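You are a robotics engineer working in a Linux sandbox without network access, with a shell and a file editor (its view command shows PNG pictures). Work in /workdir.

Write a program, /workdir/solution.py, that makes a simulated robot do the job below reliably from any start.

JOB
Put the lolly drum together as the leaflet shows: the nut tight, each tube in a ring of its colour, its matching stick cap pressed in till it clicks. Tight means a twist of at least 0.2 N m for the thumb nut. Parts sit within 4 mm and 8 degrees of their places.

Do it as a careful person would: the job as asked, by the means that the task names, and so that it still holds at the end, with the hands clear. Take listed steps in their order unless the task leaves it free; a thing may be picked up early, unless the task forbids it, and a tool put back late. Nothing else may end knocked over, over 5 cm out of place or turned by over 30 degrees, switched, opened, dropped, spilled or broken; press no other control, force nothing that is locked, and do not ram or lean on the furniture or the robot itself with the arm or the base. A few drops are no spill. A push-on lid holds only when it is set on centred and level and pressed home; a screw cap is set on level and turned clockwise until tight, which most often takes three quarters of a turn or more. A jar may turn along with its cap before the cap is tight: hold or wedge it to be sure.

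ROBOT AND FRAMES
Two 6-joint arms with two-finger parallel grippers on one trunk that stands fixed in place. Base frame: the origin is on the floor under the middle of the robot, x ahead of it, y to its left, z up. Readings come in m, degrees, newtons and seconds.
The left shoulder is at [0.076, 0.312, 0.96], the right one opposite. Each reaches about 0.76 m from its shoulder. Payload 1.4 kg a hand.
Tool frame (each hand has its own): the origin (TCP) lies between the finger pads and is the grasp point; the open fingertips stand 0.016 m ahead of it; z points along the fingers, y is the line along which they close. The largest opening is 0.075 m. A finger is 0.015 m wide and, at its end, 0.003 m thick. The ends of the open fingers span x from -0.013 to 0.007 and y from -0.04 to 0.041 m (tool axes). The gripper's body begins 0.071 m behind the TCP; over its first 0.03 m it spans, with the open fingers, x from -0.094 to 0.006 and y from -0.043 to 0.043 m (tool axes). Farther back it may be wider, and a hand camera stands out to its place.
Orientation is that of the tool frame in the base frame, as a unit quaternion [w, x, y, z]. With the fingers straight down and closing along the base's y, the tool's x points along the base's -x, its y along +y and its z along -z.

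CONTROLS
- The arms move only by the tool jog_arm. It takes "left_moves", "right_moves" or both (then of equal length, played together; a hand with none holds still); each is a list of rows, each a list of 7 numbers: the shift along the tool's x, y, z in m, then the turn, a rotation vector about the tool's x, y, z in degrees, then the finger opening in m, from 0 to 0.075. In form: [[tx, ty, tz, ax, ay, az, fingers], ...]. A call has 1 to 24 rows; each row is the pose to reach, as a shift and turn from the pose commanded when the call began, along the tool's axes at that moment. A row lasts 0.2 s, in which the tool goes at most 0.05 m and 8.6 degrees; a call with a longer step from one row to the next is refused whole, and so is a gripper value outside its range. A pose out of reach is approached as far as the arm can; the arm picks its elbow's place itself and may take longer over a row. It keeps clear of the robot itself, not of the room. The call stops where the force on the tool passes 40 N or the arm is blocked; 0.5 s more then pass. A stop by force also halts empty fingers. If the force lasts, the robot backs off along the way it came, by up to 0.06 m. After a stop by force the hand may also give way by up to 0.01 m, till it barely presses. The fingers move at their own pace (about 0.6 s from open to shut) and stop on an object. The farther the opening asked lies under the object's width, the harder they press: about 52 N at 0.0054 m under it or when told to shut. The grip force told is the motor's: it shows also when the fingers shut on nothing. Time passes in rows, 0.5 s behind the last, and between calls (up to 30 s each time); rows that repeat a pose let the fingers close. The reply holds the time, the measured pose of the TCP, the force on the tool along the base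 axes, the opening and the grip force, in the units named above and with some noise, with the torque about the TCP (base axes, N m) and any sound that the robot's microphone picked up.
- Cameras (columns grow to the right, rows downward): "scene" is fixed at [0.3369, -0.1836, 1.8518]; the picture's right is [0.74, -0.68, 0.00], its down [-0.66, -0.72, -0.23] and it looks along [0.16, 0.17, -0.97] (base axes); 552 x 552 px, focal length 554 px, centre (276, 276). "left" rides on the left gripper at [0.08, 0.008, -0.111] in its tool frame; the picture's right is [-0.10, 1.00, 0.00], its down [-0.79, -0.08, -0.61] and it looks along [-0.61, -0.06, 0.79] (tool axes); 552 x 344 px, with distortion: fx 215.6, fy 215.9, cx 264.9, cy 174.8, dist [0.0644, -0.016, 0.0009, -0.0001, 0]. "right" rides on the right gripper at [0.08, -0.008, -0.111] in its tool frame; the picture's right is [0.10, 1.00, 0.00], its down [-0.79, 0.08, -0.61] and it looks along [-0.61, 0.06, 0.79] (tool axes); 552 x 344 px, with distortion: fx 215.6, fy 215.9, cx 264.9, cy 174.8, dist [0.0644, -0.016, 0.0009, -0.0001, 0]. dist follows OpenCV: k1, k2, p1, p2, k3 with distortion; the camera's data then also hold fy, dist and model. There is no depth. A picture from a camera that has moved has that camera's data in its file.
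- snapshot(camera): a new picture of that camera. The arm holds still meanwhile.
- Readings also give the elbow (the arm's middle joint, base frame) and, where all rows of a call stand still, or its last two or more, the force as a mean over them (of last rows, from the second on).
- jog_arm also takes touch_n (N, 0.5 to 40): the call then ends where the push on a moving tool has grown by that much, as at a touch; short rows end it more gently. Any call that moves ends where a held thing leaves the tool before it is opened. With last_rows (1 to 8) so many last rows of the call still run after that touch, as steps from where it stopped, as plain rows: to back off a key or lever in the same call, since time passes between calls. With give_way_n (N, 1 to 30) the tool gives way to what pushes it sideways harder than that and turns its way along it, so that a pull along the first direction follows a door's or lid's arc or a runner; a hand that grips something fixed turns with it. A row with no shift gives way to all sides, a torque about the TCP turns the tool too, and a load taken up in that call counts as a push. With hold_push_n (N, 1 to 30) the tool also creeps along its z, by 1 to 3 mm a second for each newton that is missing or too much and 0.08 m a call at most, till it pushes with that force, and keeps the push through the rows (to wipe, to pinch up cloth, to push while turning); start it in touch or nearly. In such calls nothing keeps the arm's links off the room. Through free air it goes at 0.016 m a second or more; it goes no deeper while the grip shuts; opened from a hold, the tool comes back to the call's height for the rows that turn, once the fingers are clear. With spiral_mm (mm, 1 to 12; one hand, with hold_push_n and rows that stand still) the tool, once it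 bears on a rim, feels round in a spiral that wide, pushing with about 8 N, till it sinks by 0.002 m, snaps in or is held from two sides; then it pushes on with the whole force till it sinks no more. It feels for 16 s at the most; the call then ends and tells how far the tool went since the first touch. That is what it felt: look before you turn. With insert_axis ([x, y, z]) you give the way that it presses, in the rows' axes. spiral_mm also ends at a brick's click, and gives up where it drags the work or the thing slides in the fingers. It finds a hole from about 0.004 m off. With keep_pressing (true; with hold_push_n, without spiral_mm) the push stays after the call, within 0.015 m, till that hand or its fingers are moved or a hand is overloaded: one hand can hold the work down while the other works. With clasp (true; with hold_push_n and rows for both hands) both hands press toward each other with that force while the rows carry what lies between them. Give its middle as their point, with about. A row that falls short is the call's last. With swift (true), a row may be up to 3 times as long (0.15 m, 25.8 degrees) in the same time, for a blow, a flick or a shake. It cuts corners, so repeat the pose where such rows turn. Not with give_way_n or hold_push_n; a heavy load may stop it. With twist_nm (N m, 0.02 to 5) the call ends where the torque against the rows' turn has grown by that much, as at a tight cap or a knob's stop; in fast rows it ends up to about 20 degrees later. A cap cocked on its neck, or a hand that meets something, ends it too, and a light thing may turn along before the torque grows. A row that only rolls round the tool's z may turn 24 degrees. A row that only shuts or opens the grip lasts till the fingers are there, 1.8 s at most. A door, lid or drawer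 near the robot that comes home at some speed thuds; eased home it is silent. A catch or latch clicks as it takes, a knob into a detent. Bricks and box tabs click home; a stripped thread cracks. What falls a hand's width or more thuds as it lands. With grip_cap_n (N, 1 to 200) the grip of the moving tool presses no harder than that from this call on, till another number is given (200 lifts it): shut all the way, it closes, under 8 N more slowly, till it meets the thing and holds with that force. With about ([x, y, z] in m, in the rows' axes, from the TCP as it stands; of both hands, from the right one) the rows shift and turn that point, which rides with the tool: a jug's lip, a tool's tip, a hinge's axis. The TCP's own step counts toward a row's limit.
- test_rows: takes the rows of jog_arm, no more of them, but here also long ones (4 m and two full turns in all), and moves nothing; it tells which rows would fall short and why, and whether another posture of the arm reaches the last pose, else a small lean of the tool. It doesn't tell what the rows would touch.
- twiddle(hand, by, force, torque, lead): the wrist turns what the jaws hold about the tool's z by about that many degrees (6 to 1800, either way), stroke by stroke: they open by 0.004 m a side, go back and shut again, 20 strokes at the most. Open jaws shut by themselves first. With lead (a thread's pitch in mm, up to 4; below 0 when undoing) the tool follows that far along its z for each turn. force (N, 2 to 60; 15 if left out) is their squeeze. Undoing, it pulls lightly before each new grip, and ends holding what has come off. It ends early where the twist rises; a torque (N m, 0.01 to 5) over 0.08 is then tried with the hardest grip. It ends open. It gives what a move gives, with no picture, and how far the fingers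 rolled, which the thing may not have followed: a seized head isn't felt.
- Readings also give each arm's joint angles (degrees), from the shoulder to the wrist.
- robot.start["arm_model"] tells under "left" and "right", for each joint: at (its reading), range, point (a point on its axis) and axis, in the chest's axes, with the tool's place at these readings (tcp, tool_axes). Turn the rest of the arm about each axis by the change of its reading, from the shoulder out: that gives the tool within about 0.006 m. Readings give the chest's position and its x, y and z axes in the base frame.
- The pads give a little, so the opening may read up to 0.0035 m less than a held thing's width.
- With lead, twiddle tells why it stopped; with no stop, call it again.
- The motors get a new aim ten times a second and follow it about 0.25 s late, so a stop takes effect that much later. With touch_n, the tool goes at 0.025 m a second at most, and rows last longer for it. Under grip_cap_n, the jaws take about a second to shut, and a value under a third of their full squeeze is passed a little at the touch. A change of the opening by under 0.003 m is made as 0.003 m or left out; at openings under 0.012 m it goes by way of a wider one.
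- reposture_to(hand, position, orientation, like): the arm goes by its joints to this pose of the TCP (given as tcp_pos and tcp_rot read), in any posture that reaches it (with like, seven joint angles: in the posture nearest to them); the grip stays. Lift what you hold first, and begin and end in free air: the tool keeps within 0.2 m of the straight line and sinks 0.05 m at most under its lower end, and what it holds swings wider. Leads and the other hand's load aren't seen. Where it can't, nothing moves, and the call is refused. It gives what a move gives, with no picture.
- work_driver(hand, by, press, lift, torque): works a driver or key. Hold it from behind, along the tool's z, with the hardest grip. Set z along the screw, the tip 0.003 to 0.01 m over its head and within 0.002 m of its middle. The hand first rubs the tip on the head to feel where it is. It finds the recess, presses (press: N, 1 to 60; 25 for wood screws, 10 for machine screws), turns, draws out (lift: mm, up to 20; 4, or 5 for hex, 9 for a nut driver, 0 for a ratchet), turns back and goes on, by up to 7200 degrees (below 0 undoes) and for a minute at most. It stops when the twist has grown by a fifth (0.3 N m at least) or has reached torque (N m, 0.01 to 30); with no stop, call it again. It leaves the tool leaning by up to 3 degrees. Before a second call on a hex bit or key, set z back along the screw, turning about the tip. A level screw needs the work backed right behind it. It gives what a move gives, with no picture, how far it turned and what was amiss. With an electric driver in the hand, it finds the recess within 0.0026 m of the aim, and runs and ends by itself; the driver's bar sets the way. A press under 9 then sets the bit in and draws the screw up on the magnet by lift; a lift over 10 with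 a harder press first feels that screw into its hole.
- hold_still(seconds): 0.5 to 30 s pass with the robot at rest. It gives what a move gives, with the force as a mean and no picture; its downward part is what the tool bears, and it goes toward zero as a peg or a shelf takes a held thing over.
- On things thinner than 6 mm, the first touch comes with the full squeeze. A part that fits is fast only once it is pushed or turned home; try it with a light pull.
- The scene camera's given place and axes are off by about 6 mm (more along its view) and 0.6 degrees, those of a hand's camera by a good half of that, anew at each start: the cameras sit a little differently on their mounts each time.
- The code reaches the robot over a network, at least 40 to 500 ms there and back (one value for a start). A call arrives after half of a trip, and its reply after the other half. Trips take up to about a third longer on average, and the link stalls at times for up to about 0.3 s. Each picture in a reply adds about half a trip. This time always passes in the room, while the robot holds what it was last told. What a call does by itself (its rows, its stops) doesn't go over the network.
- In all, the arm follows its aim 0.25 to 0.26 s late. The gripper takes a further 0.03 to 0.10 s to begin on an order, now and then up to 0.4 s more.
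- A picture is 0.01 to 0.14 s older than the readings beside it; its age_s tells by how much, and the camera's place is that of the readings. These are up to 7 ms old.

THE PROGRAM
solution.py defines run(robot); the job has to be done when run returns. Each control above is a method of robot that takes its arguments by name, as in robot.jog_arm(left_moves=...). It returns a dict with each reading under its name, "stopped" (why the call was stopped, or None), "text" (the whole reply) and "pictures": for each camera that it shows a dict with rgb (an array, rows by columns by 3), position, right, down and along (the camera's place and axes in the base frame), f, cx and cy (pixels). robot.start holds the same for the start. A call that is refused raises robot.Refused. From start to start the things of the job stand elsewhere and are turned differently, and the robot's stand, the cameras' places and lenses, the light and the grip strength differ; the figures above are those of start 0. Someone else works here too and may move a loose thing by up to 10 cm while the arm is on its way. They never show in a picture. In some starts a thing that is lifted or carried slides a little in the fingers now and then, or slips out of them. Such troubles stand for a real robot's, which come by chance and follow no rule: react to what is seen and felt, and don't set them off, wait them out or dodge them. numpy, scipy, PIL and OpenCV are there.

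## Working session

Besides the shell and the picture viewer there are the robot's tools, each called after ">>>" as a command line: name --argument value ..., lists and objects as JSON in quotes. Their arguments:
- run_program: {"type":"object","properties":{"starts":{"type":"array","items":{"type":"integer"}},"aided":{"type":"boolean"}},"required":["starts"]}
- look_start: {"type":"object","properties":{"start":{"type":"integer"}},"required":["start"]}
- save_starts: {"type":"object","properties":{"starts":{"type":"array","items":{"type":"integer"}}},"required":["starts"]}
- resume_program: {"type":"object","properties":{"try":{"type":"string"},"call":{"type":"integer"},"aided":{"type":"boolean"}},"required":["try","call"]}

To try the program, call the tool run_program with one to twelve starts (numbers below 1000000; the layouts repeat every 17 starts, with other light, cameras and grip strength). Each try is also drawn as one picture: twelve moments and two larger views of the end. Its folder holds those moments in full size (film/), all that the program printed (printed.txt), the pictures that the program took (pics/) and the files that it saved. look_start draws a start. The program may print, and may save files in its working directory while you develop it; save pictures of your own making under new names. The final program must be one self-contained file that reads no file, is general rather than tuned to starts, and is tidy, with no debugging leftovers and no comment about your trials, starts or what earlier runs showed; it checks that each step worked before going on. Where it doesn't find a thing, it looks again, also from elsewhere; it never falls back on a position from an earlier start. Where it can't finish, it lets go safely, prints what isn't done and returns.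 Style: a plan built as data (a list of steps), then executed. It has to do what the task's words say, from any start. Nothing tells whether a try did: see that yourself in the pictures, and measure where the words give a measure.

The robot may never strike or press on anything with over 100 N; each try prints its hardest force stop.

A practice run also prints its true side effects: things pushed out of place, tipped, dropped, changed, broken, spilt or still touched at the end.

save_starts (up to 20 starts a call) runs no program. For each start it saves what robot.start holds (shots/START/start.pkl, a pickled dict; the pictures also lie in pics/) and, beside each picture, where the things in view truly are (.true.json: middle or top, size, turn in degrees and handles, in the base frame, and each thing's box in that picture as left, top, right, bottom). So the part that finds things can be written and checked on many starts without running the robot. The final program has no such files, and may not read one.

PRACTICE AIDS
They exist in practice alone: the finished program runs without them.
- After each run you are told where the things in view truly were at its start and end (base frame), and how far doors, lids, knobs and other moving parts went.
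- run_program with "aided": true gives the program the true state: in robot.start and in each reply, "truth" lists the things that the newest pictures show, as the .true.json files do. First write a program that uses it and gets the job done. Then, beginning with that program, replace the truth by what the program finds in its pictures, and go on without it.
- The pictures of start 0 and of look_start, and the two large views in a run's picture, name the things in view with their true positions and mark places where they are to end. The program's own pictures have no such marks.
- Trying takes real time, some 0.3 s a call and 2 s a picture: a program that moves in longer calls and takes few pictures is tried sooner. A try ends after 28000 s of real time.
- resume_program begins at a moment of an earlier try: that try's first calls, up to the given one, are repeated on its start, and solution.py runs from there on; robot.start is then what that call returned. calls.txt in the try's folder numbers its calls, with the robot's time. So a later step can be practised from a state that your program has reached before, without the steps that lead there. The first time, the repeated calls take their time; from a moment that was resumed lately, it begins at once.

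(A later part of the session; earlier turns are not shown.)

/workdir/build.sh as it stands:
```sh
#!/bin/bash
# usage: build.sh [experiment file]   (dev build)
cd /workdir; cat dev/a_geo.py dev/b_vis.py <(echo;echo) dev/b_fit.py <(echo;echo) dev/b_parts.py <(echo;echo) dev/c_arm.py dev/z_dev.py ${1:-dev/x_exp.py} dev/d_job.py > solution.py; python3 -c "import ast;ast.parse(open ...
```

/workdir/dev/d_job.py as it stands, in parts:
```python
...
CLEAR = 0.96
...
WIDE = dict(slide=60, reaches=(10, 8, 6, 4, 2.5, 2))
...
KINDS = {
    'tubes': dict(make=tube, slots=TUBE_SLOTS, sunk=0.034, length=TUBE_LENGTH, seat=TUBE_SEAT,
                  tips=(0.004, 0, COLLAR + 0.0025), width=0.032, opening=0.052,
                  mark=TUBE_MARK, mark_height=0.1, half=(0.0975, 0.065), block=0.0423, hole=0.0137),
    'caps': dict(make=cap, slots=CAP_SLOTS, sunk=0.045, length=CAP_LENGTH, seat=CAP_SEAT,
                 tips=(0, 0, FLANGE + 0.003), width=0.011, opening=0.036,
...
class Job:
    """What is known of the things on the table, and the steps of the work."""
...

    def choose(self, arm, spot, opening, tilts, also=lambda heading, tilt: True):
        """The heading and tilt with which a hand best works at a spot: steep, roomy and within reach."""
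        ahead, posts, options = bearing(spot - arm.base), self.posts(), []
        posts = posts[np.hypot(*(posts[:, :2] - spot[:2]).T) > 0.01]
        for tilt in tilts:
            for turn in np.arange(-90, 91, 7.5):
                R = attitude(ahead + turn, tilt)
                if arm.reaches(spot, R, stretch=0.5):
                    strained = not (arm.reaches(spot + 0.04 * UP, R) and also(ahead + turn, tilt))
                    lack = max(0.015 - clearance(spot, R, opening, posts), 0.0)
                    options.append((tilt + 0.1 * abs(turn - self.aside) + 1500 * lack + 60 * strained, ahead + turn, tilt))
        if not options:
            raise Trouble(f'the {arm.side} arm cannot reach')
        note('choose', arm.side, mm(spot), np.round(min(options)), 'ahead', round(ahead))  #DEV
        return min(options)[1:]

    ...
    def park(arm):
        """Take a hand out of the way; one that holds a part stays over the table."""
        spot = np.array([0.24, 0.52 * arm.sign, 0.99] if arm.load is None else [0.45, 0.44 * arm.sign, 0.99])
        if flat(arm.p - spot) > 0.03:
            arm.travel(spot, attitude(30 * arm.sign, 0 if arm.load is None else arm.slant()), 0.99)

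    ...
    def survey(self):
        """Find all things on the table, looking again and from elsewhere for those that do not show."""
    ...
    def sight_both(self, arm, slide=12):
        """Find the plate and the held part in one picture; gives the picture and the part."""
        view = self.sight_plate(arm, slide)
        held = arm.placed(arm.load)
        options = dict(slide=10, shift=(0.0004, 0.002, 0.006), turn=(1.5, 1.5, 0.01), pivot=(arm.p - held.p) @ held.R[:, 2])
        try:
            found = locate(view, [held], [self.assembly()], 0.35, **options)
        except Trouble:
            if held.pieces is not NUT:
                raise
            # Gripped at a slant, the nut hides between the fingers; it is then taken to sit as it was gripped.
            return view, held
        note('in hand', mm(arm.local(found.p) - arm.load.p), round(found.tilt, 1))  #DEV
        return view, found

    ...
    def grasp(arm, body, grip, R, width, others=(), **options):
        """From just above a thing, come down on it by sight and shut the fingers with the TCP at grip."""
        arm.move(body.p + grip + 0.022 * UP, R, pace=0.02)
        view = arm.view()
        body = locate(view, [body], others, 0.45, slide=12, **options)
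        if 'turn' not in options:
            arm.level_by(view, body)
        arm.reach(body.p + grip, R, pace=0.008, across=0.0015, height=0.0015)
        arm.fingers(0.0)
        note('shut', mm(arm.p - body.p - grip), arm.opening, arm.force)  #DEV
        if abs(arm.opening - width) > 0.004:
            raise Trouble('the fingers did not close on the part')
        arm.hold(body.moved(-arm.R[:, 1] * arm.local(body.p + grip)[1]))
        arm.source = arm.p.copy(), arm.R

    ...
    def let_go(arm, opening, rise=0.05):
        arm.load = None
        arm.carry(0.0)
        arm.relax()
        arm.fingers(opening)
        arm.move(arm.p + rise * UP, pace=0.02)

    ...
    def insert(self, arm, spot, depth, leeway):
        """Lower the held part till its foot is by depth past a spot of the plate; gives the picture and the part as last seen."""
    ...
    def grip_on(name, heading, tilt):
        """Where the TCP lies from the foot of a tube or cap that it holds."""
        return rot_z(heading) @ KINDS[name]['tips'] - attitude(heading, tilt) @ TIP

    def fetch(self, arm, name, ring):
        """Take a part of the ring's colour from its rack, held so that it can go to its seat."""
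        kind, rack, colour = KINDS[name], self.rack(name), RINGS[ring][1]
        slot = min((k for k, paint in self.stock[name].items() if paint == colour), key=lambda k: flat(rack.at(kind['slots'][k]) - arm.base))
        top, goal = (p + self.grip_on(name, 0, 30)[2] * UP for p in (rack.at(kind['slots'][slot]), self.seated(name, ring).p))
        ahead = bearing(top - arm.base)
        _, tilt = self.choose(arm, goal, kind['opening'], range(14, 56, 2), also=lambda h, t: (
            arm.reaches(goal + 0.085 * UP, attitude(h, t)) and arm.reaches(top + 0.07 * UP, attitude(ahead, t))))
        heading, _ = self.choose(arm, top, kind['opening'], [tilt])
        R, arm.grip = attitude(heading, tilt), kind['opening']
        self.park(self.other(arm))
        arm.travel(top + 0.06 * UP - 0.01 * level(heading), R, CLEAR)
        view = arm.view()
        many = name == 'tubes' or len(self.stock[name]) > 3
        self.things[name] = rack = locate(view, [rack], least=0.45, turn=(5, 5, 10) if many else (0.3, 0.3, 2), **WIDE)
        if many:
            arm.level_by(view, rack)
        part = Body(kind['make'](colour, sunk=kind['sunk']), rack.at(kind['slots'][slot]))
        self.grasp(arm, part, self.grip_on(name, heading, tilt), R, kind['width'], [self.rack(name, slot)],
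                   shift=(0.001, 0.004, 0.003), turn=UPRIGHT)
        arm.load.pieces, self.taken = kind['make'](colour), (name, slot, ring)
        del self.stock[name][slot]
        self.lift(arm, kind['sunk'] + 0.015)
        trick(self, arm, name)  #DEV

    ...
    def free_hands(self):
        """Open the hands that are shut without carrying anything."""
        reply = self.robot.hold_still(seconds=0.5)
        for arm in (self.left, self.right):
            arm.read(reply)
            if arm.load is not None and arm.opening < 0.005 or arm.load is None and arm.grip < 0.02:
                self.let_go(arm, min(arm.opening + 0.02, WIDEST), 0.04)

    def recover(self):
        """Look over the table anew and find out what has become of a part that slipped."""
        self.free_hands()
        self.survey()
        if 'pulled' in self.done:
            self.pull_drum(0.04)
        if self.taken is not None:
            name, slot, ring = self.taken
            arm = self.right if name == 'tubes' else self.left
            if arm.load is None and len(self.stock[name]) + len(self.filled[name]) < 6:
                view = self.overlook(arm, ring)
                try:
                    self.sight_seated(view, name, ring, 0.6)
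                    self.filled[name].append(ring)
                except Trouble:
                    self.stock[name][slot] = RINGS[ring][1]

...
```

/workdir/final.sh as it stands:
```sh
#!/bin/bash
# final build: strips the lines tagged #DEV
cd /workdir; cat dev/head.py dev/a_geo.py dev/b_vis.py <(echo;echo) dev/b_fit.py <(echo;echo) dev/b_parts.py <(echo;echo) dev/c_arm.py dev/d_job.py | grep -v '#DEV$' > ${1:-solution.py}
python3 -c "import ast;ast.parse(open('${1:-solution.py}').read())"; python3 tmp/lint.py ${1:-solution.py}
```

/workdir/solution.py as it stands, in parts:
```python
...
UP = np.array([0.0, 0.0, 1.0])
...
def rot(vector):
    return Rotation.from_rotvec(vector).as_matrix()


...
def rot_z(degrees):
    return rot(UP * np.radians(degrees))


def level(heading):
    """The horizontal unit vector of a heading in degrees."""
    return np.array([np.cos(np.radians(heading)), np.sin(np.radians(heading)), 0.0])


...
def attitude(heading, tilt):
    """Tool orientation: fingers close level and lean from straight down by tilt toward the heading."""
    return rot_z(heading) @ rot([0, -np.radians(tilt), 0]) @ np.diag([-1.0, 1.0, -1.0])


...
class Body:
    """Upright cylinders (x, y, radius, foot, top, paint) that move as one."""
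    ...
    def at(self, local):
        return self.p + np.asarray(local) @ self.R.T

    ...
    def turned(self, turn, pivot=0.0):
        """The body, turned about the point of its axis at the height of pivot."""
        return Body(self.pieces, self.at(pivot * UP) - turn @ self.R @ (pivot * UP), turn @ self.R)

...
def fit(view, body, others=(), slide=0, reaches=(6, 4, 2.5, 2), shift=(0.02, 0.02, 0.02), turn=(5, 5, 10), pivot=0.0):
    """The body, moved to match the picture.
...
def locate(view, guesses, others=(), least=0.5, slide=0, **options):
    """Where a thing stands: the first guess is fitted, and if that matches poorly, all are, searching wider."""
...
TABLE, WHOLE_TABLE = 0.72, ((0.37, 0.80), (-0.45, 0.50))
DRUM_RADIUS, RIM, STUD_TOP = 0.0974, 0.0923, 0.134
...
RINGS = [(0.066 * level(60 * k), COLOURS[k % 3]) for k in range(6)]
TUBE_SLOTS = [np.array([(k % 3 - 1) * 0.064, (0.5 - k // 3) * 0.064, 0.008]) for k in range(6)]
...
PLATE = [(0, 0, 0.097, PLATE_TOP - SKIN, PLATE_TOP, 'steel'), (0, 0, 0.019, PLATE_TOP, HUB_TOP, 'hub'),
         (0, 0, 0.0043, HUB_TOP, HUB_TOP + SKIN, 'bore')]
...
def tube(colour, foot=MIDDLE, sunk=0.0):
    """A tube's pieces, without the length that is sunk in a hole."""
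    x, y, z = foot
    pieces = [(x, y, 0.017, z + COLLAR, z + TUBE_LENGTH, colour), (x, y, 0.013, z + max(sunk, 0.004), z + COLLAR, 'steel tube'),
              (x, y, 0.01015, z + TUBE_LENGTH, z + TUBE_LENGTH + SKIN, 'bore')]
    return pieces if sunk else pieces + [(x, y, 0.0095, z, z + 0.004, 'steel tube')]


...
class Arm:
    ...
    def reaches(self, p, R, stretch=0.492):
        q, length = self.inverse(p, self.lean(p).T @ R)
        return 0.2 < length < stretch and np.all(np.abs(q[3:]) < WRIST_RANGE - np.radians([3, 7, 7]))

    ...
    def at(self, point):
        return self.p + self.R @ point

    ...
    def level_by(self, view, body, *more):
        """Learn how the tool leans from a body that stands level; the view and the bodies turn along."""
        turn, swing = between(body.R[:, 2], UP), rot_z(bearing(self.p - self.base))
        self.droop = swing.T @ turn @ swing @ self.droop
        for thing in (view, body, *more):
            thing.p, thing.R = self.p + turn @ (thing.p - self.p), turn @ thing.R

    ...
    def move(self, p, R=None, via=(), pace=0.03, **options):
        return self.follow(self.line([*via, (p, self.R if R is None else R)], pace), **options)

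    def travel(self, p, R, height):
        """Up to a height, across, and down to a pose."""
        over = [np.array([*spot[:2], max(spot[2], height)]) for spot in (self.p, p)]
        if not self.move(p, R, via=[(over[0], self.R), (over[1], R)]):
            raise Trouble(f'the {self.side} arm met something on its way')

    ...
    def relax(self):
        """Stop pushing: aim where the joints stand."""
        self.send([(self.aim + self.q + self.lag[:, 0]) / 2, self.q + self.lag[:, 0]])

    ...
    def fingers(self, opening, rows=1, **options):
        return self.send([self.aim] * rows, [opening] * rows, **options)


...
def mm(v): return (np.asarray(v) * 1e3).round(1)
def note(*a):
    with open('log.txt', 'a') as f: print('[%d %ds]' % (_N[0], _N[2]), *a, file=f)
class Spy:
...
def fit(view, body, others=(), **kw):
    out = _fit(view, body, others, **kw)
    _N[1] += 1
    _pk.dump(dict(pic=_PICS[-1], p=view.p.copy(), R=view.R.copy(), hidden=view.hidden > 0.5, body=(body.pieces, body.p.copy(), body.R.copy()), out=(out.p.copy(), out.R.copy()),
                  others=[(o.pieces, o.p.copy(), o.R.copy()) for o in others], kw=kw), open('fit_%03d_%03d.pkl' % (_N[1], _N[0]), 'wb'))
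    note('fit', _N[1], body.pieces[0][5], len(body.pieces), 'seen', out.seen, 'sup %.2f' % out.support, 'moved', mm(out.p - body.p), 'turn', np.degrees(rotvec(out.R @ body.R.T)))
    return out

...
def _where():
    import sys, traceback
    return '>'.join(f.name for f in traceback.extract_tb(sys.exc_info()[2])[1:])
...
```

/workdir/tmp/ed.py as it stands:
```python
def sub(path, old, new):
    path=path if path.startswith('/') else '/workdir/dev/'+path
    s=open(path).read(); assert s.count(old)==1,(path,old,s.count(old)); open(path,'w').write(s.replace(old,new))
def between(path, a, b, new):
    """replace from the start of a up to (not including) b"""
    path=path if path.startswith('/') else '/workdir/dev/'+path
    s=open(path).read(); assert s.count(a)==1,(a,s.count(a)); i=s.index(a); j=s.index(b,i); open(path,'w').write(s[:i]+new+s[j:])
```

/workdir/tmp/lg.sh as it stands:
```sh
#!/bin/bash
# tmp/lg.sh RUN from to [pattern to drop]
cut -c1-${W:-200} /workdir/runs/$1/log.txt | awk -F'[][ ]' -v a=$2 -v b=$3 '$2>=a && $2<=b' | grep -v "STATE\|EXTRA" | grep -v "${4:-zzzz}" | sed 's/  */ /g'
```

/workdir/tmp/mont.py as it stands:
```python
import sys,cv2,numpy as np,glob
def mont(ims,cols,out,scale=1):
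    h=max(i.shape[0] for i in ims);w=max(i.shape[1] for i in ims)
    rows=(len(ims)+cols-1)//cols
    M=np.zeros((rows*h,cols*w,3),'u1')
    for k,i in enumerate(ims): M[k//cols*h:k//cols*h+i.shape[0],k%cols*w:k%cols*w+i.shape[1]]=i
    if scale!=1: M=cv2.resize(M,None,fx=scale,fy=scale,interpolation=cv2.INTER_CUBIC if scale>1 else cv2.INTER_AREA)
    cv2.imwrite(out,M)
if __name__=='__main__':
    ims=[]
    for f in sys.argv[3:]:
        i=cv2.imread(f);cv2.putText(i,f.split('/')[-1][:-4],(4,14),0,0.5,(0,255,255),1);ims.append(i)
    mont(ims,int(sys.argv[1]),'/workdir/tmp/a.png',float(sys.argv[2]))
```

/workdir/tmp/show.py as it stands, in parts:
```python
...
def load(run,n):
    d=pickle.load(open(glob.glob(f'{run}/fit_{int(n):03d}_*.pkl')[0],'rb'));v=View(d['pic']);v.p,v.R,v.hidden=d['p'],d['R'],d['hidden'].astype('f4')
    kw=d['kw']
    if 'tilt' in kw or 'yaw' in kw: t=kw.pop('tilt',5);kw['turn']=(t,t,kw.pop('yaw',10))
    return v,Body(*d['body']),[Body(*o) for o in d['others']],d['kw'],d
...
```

View /workdir/tmp/a.png

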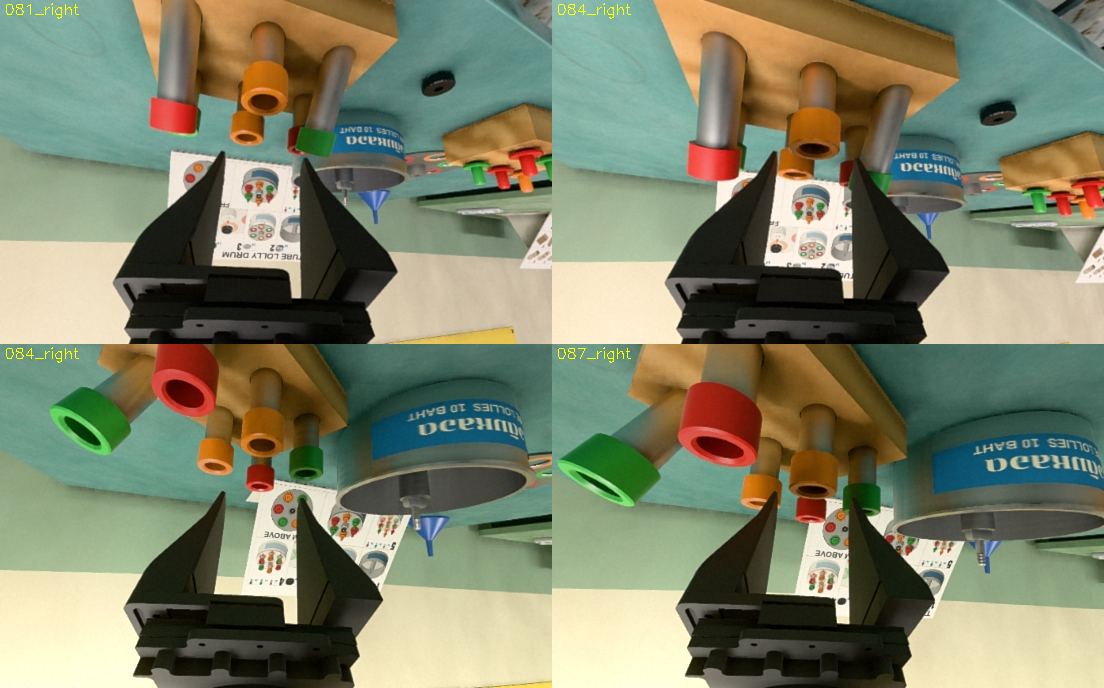

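```bash
cd /workdir && cp -r dev old/dev_023 && python3 - <<'EOF'
import sys; sys.path.insert(0,'/workdir/tmp')
from ed import *
sub('d_job.py',"def choose(self, arm, spot, opening, tilts, also=lambda heading, tilt: True):","def choose(self, arm, spot, opening, tilts, also=lambda heading, tilt: True, lean=np.eye(3)):")
sub('d_job.py',"                R = attitude(ahead + turn, tilt)\n                if arm.reaches(spot, R, stretch=0.5):","                R = lean @ attitude(ahead + turn, tilt)\n                if arm.reaches(spot, R, stretch=0.5):")
sub('d_job.py',"arm.move(body.p + grip + 0.022 * UP, R, pace=0.02)","arm.move(body.at(0.022 * UP) + grip, R, pace=0.02)")
sub('d_job.py',"""    def recover(self):
""","""    def right_tube(self, slot, colour):
        \"\"\"A tube that has fallen back may lean in the mouth of its hole: take it by the collar and stand it up.\"\"\"
        arm, kind, rack = self.right, KINDS['tubes'], self.rack('tubes')
        over, arm.grip = rack.at(TUBE_SLOTS[slot] + 0.16 * UP), kind['opening']
        arm.travel(over, attitude(*self.choose(arm, over, kind['opening'], range(8, 56, 4))), CLEAR)
        view = arm.view()
        rack = locate(view, [rack], least=0.35, **WIDE)
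        arm.level_by(view, rack)
        home = Body(tube(colour, sunk=kind['sunk']), rack.at(TUBE_SLOTS[slot]))
        caught = Body(tube(colour, sunk=0.014), home.at(0.025 * UP))
        guesses = [home] + [caught.turned(rot(np.radians(lean) * level(way))) for lean in (14, 27) for way in range(0, 360, 30)]
        found = [fit(view, guess, [rack], reaches=WIDE['reaches'], shift=(0.002, 0.002, 0.003), turn=(8, 8, 0.01)) for guess in guesses]
        part = max(found, key=lambda body: body.support * body.seen)
        note('fallen', mm(part.at(0.046 * UP)), round(part.tilt), round(part.support, 2), part.seen, sorted((round(b.support * b.seen), round(b.tilt)) for b in found)[-6:])  #DEV
        if part.support < 0.5 or part.tilt < 8:
            return
        lean, collar = between(UP, part.R[:, 2]), self.grip_on('tubes', 0, 30)[2] * UP
        heading, tilt = self.choose(arm, part.at(collar), kind['opening'], range(10, 60, 4),
                                    lambda h, t: arm.reaches(part.p + collar, attitude(h, t)), lean)
        R, grip = attitude(heading, tilt), self.grip_on('tubes', heading, tilt)
        arm.travel(part.p + lean @ (grip + 0.05 * UP), lean @ R, CLEAR)
        self.grasp(arm, part, lean @ grip, lean @ R, kind['width'], [rack], shift=(0.004, 0.004, 0.003), turn=(3, 3, 0.01))
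        foot, arm.load = arm.at(arm.load.p), None
        arm.move(foot + grip - 0.012 * UP, R, via=[(foot + grip, R)], pace=0.008, free=False)
        note('righted', arm.force, mm(arm.p - foot - grip))  #DEV
        self.let_go(arm, kind['opening'])

    def recover(self):
""")
sub('d_job.py',"""                except Trouble:
                    self.stock[name][slot] = RINGS[ring][1]
""","""                except Trouble:
                    if name == 'tubes':
                        self.right_tube(slot, RINGS[ring][1])
                    self.stock[name][slot] = RINGS[ring][1]
""")
EOF
cat > dev/e15.py <<'EOF'
def run(robot):
    robot = Spy(robot)
    job = Job(robot)
    job.survey()
    seed = int(abs(job.left.p[1]) * 1e4)
    rng = np.random.default_rng(seed)
    job.things['plate'] = Body(PLATE, np.array([0.48, 0.02, TABLE + RIM]), rot_z(-90))
    arm, name = job.right, 'tubes'
    def state(ring): 
        job.park(arm); robot.snapshot(camera='scene')
        return [(t['centre'][2], t['tilt']) for t in robot.truth if RINGS[ring][1] in t['name'] and name[:3] in t['name']]
    for ring in (0, 1, 2, 0):
        try:
            job.lift = lambda arm, h: arm.move(arm.p + 0.025 * UP, pace=0.008)
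            job.fetch(arm, name, ring)
            slot = job.taken[1]
            foot = arm.at(arm.load.p); way = rng.uniform(0, 360); ang = rng.uniform(16, 30)
            T = rot(np.radians(ang) * level(way))
            arm.load = None
            p, R = foot + T @ (arm.p - foot), T @ arm.R
            if not arm.reaches(p, R):
                T = T.T; p, R = foot + T @ (arm.p - foot), T @ arm.R
            arm.move(p, R, pace=0.008, free=False)
            arm.relax()
            arm.fingers(0.052)
            arm.move(arm.p + 0.05 * T @ UP)
            a = state(ring)
            note('TRUE', [(t['centre'], t['tilt']) for t in robot.truth if RINGS[ring][1] in t['name'] and name[:3] in t['name']])
            try:
                job.right_tube(slot, RINGS[ring][1])
            except Trouble as e: print('  trouble', e, _where()); job.free_hands()
            job.stock[name][slot] = RINGS[ring][1]
            print(RINGS[ring][1], slot, round(way), round(ang), a, '->', state(ring))
        except Trouble as e: print(name, ring, e, _where()); job.free_hands()
EOF
./build.sh >/dev/null; cat dev/e15.py >> solution.py
```

```text
(no output)
```

>>> run_program --starts '[0,1,2,3]' --aided true

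```text
start 0: the program ran to its end; ended at 208 s after 107 calls; force stops 0; side effects: none; picture: runs/024_start0/film.png
truly, at the start (base frame, m): lolly drum middle [0.617, 0.057, 0.787], turned -85.0 degrees; drum plate middle [0.658, 0.321, 0.734], turned -99.0 degrees; red lolly tube middle [0.501, -0.102, 0.774], turned -83.0 degrees; green lolly tube middle [0.438, -0.11, 0.774], turned -83.0 degrees; orange lolly tube middle [0.509, -0.166, 0.774], turned -83.0 degrees; red lolly tube middle [0.452, -0.237, 0.774], turned -83.0 degrees; green lolly tube middle [0.516, -0.23, 0.774], turned -83.0 degrees; orange lolly tube middle [0.445, -0.173, 0.774], turned -83.0 degrees; thumb nut middle [0.446, 0.043, 0.728], turned -113.0 degrees; red stick cap middle [0.449, 0.217, 0.771], turned -84.0 degrees; green stick cap middle [0.505, 0.223, 0.771], turned -84.0 degrees; orange stick cap middle [0.438, 0.324, 0.771], turned -84.0 degrees; red stick cap middle [0.499, 0.277, 0.771], turned -84.0 degrees; green stick cap middle [0.443, 0.271, 0.771], turned -84.0 degrees; orange stick cap middle [0.493, 0.33, 0.771], turned -84.0 degrees; stick holder middle [0.471, 0.274, 0.747], turned -84.0 degrees
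truly, at the end (base frame, m): lolly drum middle [0.617, 0.057, 0.787], turned -85.0 degrees; drum plate middle [0.658, 0.321, 0.734], turned -99.0 degrees; red lolly tube middle [0.496, -0.107, 0.774], turned -81.0 degrees; green lolly tube middle [0.432, -0.117, 0.774], turned -80.0 degrees; orange lolly tube middle [0.506, -0.17, 0.774], turned -81.0 degrees; red lolly tube middle [0.452, -0.244, 0.774], turned -86.0 degrees; green lolly tube middle [0.516, -0.234, 0.774], turned -81.0 degrees; orange lolly tube middle [0.442, -0.18, 0.774], turned -81.0 degrees; thumb nut middle [0.446, 0.043, 0.728], turned -113.0 degrees; red stick cap middle [0.449, 0.217, 0.771], turned -84.0 degrees; green stick cap middle [0.505, 0.223, 0.771], turned -84.0 degrees; orange stick cap middle [0.438, 0.324, 0.771], turned -84.0 degrees; red stick cap middle [0.499, 0.277, 0.771], turned -84.0 degrees; green stick cap middle [0.443, 0.271, 0.771], turned -84.0 degrees; orange stick cap middle [0.493, 0.33, 0.771], turned -84.0 degrees; stick holder middle [0.471, 0.274, 0.747], turned -84.0 degrees
red 5 54 29 [(0.774, 0), (0.794, 18)] -> [(0.774, 0), (0.774, 0)]
green 3 170 22 [(0.796, 20), (0.774, 0)] -> [(0.774, 0), (0.774, 0)]
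orange 4 229 27 [(0.774, 0), (0.794, 28)] -> [(0.774, 0), (0.774, 0)]
red 5 29 21 [(0.774, 0), (0.796, 19)] -> [(0.774, 0), (0.774, 0)]

start 1: the program ran to its end; ended at 128 s after 69 calls; force stops 0; side effects: none; picture: runs/024_start1/film.png
truly, at the start (base frame, m): lolly drum middle [0.618, 0.05, 0.787], turned -102.0 degrees; drum plate middle [0.675, 0.307, 0.734], turned -85.0 degrees; red lolly tube middle [0.542, -0.152, 0.774], turned -110.0 degrees; green lolly tube middle [0.482, -0.13, 0.774], turned -110.0 degrees; orange lolly tube middle [0.52, -0.212, 0.774], turned -110.0 degrees; red lolly tube middle [0.438, -0.25, 0.774], turned -110.0 degrees; green lolly tube middle [0.498, -0.272, 0.774], turned -110.0 degrees; orange lolly tube middle [0.46, -0.19, 0.774], turned -110.0 degrees; thumb nut middle [0.465, -0.016, 0.728], turned -66.0 degrees; red stick cap middle [0.458, 0.214, 0.771], turned -76.0 degrees; green stick cap middle [0.513, 0.227, 0.771], turned -76.0 degrees; orange stick cap middle [0.432, 0.319, 0.771], turned -76.0 degrees; red stick cap middle [0.499, 0.28, 0.771], turned -76.0 degrees; green stick cap middle [0.445, 0.266, 0.771], turned -76.0 degrees; orange stick cap middle [0.486, 0.332, 0.771], turned -76.0 degrees; stick holder middle [0.472, 0.273, 0.747], turned -76.0 degrees
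truly, at the end (base frame, m): lolly drum middle [0.618, 0.05, 0.787], turned -102.0 degrees; drum plate middle [0.675, 0.307, 0.734], turned -85.0 degrees; red lolly tube middle [0.518, -0.148, 0.774], turned -101.0 degrees; green lolly tube middle [0.455, -0.136, 0.774], turned -101.0 degrees; orange lolly tube middle [0.506, -0.211, 0.774], turned -101.0 degrees; red lolly tube middle [0.431, -0.262, 0.774], turned -100.0 degrees; green lolly tube middle [0.494, -0.274, 0.774], turned -101.0 degrees; orange lolly tube middle [0.444, -0.199, 0.774], turned -105.0 degrees; thumb nut middle [0.465, -0.016, 0.728], turned -66.0 degrees; red stick cap middle [0.458, 0.214, 0.771], turned -76.0 degrees; green stick cap middle [0.513, 0.227, 0.771], turned -76.0 degrees; orange stick cap middle [0.432, 0.319, 0.771], turned -76.0 degrees; red stick cap middle [0.499, 0.28, 0.771], turned -76.0 degrees; green stick cap middle [0.445, 0.266, 0.771], turned -76.0 degrees; orange stick cap middle [0.486, 0.332, 0.771], turned -76.0 degrees; stick holder middle [0.472, 0.273, 0.747], turned -76.0 degrees
red 5 324 26 [(0.774, 0), (0.797, 17)] -> [(0.774, 0), (0.774, 0)]
tubes 1 a thing does not show where it was expected fetch>locate
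tubes 2 a part has slipped out of the right hand fetch><lambda>>move>follow>send
red 5 215 19 [(0.774, 0), (0.795, 20)] -> [(0.774, 0), (0.774, 0)]

start 2: the program ran to its end; ended at 200 s after 109 calls; force stops 0; side effects: lolly tube on the floor; picture: runs/024_start2/film.png
truly, at the start (base frame, m): lolly drum middle [0.606, 0.043, 0.787], turned -99.0 degrees; drum plate middle [0.661, 0.316, 0.734], turned -81.0 degrees; red lolly tube middle [0.548, -0.146, 0.774], turned -108.0 degrees; green lolly tube middle [0.487, -0.126, 0.774], turned -108.0 degrees; orange lolly tube middle [0.529, -0.207, 0.774], turned -108.0 degrees; red lolly tube middle [0.448, -0.248, 0.774], turned -108.0 degrees; green lolly tube middle [0.509, -0.268, 0.774], turned -108.0 degrees; orange lolly tube middle [0.468, -0.187, 0.774], turned -108.0 degrees; thumb nut middle [0.416, 0.021, 0.728], turned -84.0 degrees; red stick cap middle [0.437, 0.245, 0.771], turned -92.0 degrees; green stick cap middle [0.493, 0.242, 0.771], turned -92.0 degrees; orange stick cap middle [0.442, 0.353, 0.771], turned -92.0 degrees; red stick cap middle [0.495, 0.296, 0.771], turned -92.0 degrees; green stick cap middle [0.439, 0.299, 0.771], turned -92.0 degrees; orange stick cap middle [0.498, 0.35, 0.771], turned -92.0 degrees; stick holder middle [0.467, 0.298, 0.747], turned -92.0 degrees
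truly, at the end (base frame, m): lolly drum middle [0.606, 0.043, 0.787], turned -99.0 degrees; drum plate middle [0.661, 0.316, 0.734], turned -81.0 degrees; red lolly tube middle [0.551, -0.14, 0.774], turned -106.0 degrees; green lolly tube middle [0.489, -0.123, 0.774], turned -106.0 degrees; orange lolly tube middle [0.533, -0.202, 0.774], turned -105.0 degrees; red lolly tube middle [0.37, -0.741, 0.015], turned -79.0 degrees; green lolly tube middle [0.517, -0.264, 0.774], turned -107.0 degrees; orange lolly tube middle [0.472, -0.185, 0.774], turned -106.0 degrees; thumb nut middle [0.416, 0.021, 0.728], turned -84.0 degrees; red stick cap middle [0.437, 0.245, 0.771], turned -92.0 degrees; green stick cap middle [0.493, 0.242, 0.771], turned -92.0 degrees; orange stick cap middle [0.442, 0.353, 0.771], turned -92.0 degrees; red stick cap middle [0.495, 0.296, 0.771], turned -92.0 degrees; green stick cap middle [0.439, 0.299, 0.771], turned -92.0 degrees; orange stick cap middle [0.498, 0.35, 0.771], turned -92.0 degrees; stick holder middle [0.467, 0.298, 0.747], turned -92.0 degrees
red 5 195 24 [(0.774, 0), (0.794, 19)] -> [(0.774, 0), (0.774, 0)]
green 2 216 22 [(0.774, 0), (0.794, 23)] -> [(0.774, 0), (0.774, 0)]
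orange 4 198 25 [(0.774, 0), (0.793, 15)] -> [(0.774, 0), (0.774, 0)]
  trouble the fingers did not close on the part right_tube>grasp
red 5 98 25 [(0.774, 0), (0.792, 35)] -> [(0.774, 0), (0.015, 87)]

start 3: the program ran to its end; ended at 126 s after 62 calls; force stops 0; side effects: lolly tube on the floor; picture: runs/024_start3/film.png
truly, at the start (base frame, m): lolly drum middle [0.6, 0.047, 0.787], turned -79.0 degrees; drum plate middle [0.654, 0.309, 0.734], turned -96.0 degrees; red lolly tube middle [0.623, -0.158, 0.774], turned -122.0 degrees; green lolly tube middle [0.569, -0.124, 0.774], turned -122.0 degrees; orange lolly tube middle [0.589, -0.212, 0.774], turned -122.0 degrees; red lolly tube middle [0.501, -0.233, 0.774], turned -122.0 degrees; green lolly tube middle [0.556, -0.266, 0.774], turned -122.0 degrees; orange lolly tube middle [0.535, -0.178, 0.774], turned -122.0 degrees; thumb nut middle [0.418, -0.076, 0.728], turned -104.0 degrees; red stick cap middle [0.433, 0.232, 0.771], turned -93.0 degrees; green stick cap middle [0.489, 0.229, 0.771], turned -93.0 degrees; orange stick cap middle [0.44, 0.34, 0.771], turned -93.0 degrees; red stick cap middle [0.492, 0.283, 0.771], turned -93.0 degrees; green stick cap middle [0.436, 0.286, 0.771], turned -93.0 degrees; orange stick cap middle [0.496, 0.336, 0.771], turned -93.0 degrees; stick holder middle [0.464, 0.284, 0.747], turned -93.0 degrees
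truly, at the end (base frame, m): lolly drum middle [0.6, 0.047, 0.787], turned -79.0 degrees; drum plate middle [0.654, 0.309, 0.734], turned -96.0 degrees; red lolly tube middle [0.624, -0.158, 0.774], turned -122.0 degrees; green lolly tube middle [0.569, -0.124, 0.774], turned -122.0 degrees; orange lolly tube middle [0.59, -0.212, 0.774], turned -122.0 degrees; red lolly tube middle [-0.419, -0.594, 0.015], turned -129.0 degrees; green lolly tube middle [0.376, -0.321, 0.733], turned 137.0 degrees; orange lolly tube middle [0.536, -0.178, 0.774], turned -125.0 degrees; thumb nut middle [0.418, -0.076, 0.728], turned -104.0 degrees; red stick cap middle [0.433, 0.232, 0.771], turned -93.0 degrees; green stick cap middle [0.489, 0.229, 0.771], turned -93.0 degrees; orange stick cap middle [0.44, 0.34, 0.771], turned -93.0 degrees; red stick cap middle [0.492, 0.283, 0.771], turned -93.0 degrees; green stick cap middle [0.436, 0.286, 0.771], turned -93.0 degrees; orange stick cap middle [0.496, 0.336, 0.771], turned -93.0 degrees; tube holder middle [0.562, -0.195, 0.74], turned -122.0 degrees
red 5 95 27 [(0.774, 0), (0.015, 87)] -> [(0.774, 0), (0.015, 87)]
green 2 300 22 [(0.774, 0), (0.733, 82)] -> [(0.774, 0), (0.733, 82)]
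orange 4 56 22 [(0.774, 0), (0.774, 0)] -> [(0.774, 0), (0.774, 0)]
tubes 0 a thing does not show where it was expected fetch>grasp>locate
```

```bash
cd /workdir && W=170 tmp/lg.sh 024_start2 84 110 | grep -v "fit .* orange\|fit .* red 3" ; echo; W=170 tmp/lg.sh 024_start1 5 50 | grep -v "fit .* red 3"; grep -h -A1 "TRUE" runs/024_start*/log.txt | grep TRUE | cut -c1-150;  grep -h "fallen" runs/024_start*/log.txt | cut -c1-170
```

```text
[87 162s] shut [-0.2 0.1 -0.9] 0.0329 [0.6 0.5 3.4]
[94 176s] TRUE [([0.551, -0.14, 0.774], 0), ([0.434, -0.251, 0.792], 35)]
[94 176s] choose right [ 452.1 -247.3 892.4] [8. 8. 8.] ahead 8
[96 180s] fit 90 red 16 seen 332 sup 0.86 moved [ 0.9 -1.2 0.3] turn [-0.7 0.4 0. ]
[96 180s] fallen [ 430.1 -250. 796. ] 30 0.89 93 [(5, 26), (6, 14), (6, 14), (6, 24), (8, 31), (82, 30)]
[96 180s] choose right [ 408.9 -253.3 833.2] [10. 8. 10.] ahead 8
[103 191s] shut [ 0.1 -0.5 0.9] 0.0 [ 0.2 -1.2 -0.9]

[5 10s] fit 1 red 18 seen 444 sup 0.94 moved [10.7 -6.3 -3.3] turn [-1.6 0.8 1.5]
[9 15s] shut [-1.2 0.7 -0.9] 0.0326 [0.5 1.4 1.6]
[16 30s] TRUE [([0.518, -0.148, 0.774], 0), ([0.427, -0.272, 0.797], 17)]
[16 30s] choose right [ 439.5 -249.4 887.1] [8. 8. 8.] ahead 8
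[18 34s] fit 3 red 16 seen 393 sup 0.87 moved [-16.3 -3.8 0.4] turn [-0.1 0.1 9.5]
[18 34s] fallen [ 428.5 -271. 796.3] 17 0.83 115 [(5, 28), (6, 7), (10, 21), (93, 17), (93, 17), (96, 17)]
[18 34s] choose right [ 424.7 -282.6 837.5] [10. 3. 10.] ahead 3
[23 43s] shut [ 0.1 0.5 -0.6] 0.0318 [ 0.9 -1. 3.3]
[24 47s] righted [ 0.2 -0.4 1.7] [ -0.5 -1.3 -12.1]
[29 55s] choose right [537.2 -13. 833.9] [50. 31. 32.] ahead 31
[29 55s] choose right [ 499.8 -270.8 816.1] [34. 19. 32.] ahead 4
[31 60s] fit 30 red 18 seen 249 sup 0.38 moved [-4.1 -2. -3.7] turn [-0.4 -3.5 6.3]
[31 60s] fit 31 red 18 seen 249 sup 0.38 moved [-4.1 -2. -3.7] turn [-0.4 -3.5 6.3]
[32 62s] choose right [537.2 53. 833.9] [57. 36. 40.] ahead 36
[32 62s] choose right [ 460.8 -189.1 816.1] [42. 30. 40.] ahead 15
[34 65s] fit 32 red 18 seen 586 sup 0.92 moved [-13.2 -1.5 -0.7] turn [ 0.4 -0.7 8.7]
[36 67s] fit 33 orange 3 seen 164 sup 0.88 moved [ 0.8 -2. -0.3] turn [-0. 0.1 0. ]
[38 70s] shut [-1.2 -1.4 -1.6] 0.033 [ 1.4 -0.4 2. ]
[39 72s] STOP stopped in row 7 (right hand): the held thing left the tool; the commanded pose is now the measured one
[39 72s] halted right [ 441.9 -201. 838.2] [ 11.7 14.6 129.3 -2. 10.9 -15.7]
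[43 77s] choose right [480. -46. 833.9] [16. 31. 16.] ahead 31
[43 77s] choose right [ 432.7 -259.3 815.1] [16. 6. 16.] ahead 6
[45 81s] fit 34 red 16 seen 421 sup 0.89 moved [-1.5 -4.3 0.2] turn [-0.4 0.1 -0.2]
[49 87s] shut [-0.7 -0.6 -2.2] 0.0316 [-1.1 -0.3 2.1]
[16 30s] TRUE [([0.506, -0.104, 0.774], 0), ([0.463, -0.243, 0.794], 18)]
[42 80s] TRUE [([0.443, -0.097, 0.796], 20), ([0.517, -0.232, 0.774], 0)]
[68 132s] TRUE [([0.511, -0.168, 0.774], 0), ([0.434, -0.162, 0.794], 28)]
[94 182s] TRUE [([0.496, -0.107, 0.774], 0), ([0.461, -0.252, 0.796], 19)]
[16 30s] TRUE [([0.518, -0.148, 0.774], 0), ([0.427, -0.272, 0.797], 17)]
[56 101s] TRUE [([0.518, -0.148, 0.774], 0), ([0.423, -0.252, 0.795], 20)]
[16 29s] TRUE [([0.551, -0.141, 0.774], 0), ([0.448, -0.24, 0.794], 19)]
[42 77s] TRUE [([0.489, -0.125, 0.774], 0), ([0.509, -0.253, 0.794], 23)]
[68 128s] TRUE [([0.533, -0.202, 0.774], 0), ([0.464, -0.18, 0.793], 15)]
[94 176s] TRUE [([0.551, -0.14, 0.774], 0), ([0.434, -0.251, 0.792], 35)]
[17 33s] TRUE [([0.623, -0.158, 0.774], 0), ([-0.419, -0.594, 0.015], 87)]
[35 69s] TRUE [([0.569, -0.124, 0.774], 0), ([0.376, -0.321, 0.733], 82)]
[53 107s] TRUE [([0.59, -0.212, 0.774], 0), ([0.536, -0.178, 0.774], 0)]
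[18 35s] fallen [ 464.  -239.9  795.7] 17 0.9 134 [(115, 17), (117, 17), (118, 17), (119, 17), (120, 17), (121, 17)]
[44 85s] fallen [442.7 -90.2 799. ] 19 0.87 129 [(9, 12), (106, 18), (108, 18), (109, 18), (111, 19), (112, 19)]
[70 137s] fallen [ 434.  -157.6  797.2] 26 0.88 124 [(5, 21), (5, 21), (7, 29), (8, 40), (104, 26), (109, 26)]
[96 186s] fallen [ 461.5 -248.4  797.4] 18 0.9 130 [(9, 9), (112, 18), (112, 18), (114, 18), (114, 18), (117, 18)]
[18 34s] fallen [ 428.5 -271.   796.3] 17 0.83 115 [(5, 28), (6, 7), (10, 21), (93, 17), (93, 17), (96, 17)]
[58 105s] fallen [ 424.9 -250.7  794.1] 19 0.86 119 [(6, 10), (6, 23), (10, 2), (10, 23), (96, 19), (102, 19)]
[18 33s] fallen [ 447.3 -239.4  799.5] 19 0.87 113 [(6, 29), (6, 31), (8, 25), (8, 26), (97, 19), (98, 19)]
[44 82s] fallen [ 507.8 -252.4  799.2] 22 0.89 123 [(7, 10), (7, 13), (11, 28), (104, 22), (109, 22), (110, 22)]
[70 132s] fallen [ 461.6 -179.4  800. ] 15 0.83 106 [(9, 18), (11, 17), (11, 23), (11, 34), (87, 15), (88, 15)]
[96 180s] fallen [ 430.1 -250.   796. ] 30 0.89 93 [(5, 26), (6, 14), (6, 14), (6, 24), (8, 31), (82, 30)]
[19 37s] fallen [ 504.2 -230.7  796.7] 11 0.26 37 [(4, 15), (5, 7), (5, 8), (5, 9), (9, 10), (10, 11)]
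[37 74s] fallen [ 547.8 -271.9  797.7] 12 0.23 32 [(6, 23), (7, 8), (7, 11), (7, 11), (7, 12), (7, 13)]
[55 112s] fallen [ 535.8 -179.9  773.2] 1 0.92 111 [(14, 29), (17, 8), (18, 10), (19, 10), (23, 11), (102, 1)]
```

```bash
cd /workdir && ls runs/024_start2/pics | tail -12 | tr '\n' ' '; W=170 tmp/lg.sh 024_start2 97 110; python3 tmp/mont.py 2 1 $(ls runs/024_start2/pics/*right.png | tail -2)
```

```text
103_right.json 103_right.png 105_right.json 105_right.png 116_scene.json 116_scene.png 118_right.json 118_right.png 122_right.json 122_right.png 133_scene.json 133_scene.png [99 185s] fit 116 red 3 seen 118 sup 0.83 moved [6.4 1.3 0.5] turn [ 3.1 -5.3 -0. ]
[103 191s] shut [ 0.1 -0.5 0.9] 0.0 [ 0.2 -1.2 -0.9]
```

View /workdir/tmp/a.png

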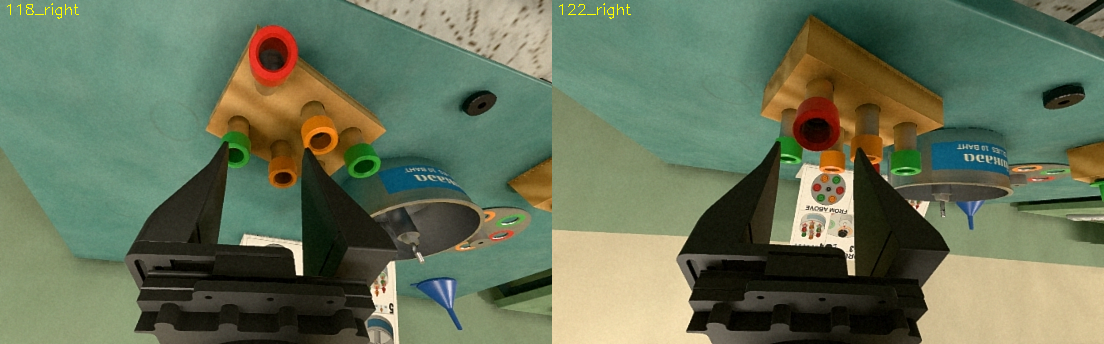

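```bash
cd /workdir && python3 - <<'EOF'
import sys; sys.path.insert(0,'/workdir/tmp')
from ed import *
sub('d_job.py',"""        self.things[name] = rack = locate(view, [rack], least=0.45, turn=(5, 5, 10) if many else (0.3, 0.3, 2), **WIDE)
""","""        guesses = [rack.turned(rot_z(turn)) for turn in (0, -10, 10)[:1 + 2 * many]]
        self.things[name] = rack = locate(view, guesses, least=0.45, turn=(5, 5, 10) if many else (0.3, 0.3, 2), **WIDE)
""")
sub('d_job.py',"""        rack = locate(view, [rack], least=0.35, **WIDE)
        arm.level_by(view, rack)
""","""        self.things['tubes'] = rack = locate(view, [rack.turned(rot_z(turn)) for turn in (0, -10, 10)], least=0.35, **WIDE)
        arm.level_by(view, rack)
""")
EOF
./build.sh
```

```text
unused in save_state {'keep'}
unused in trick {'arm', 'name', 'job'}
unused in choose {'heading'}
unused in survey {'body'}
unused in take_nut {'h'}
never used load_state
```

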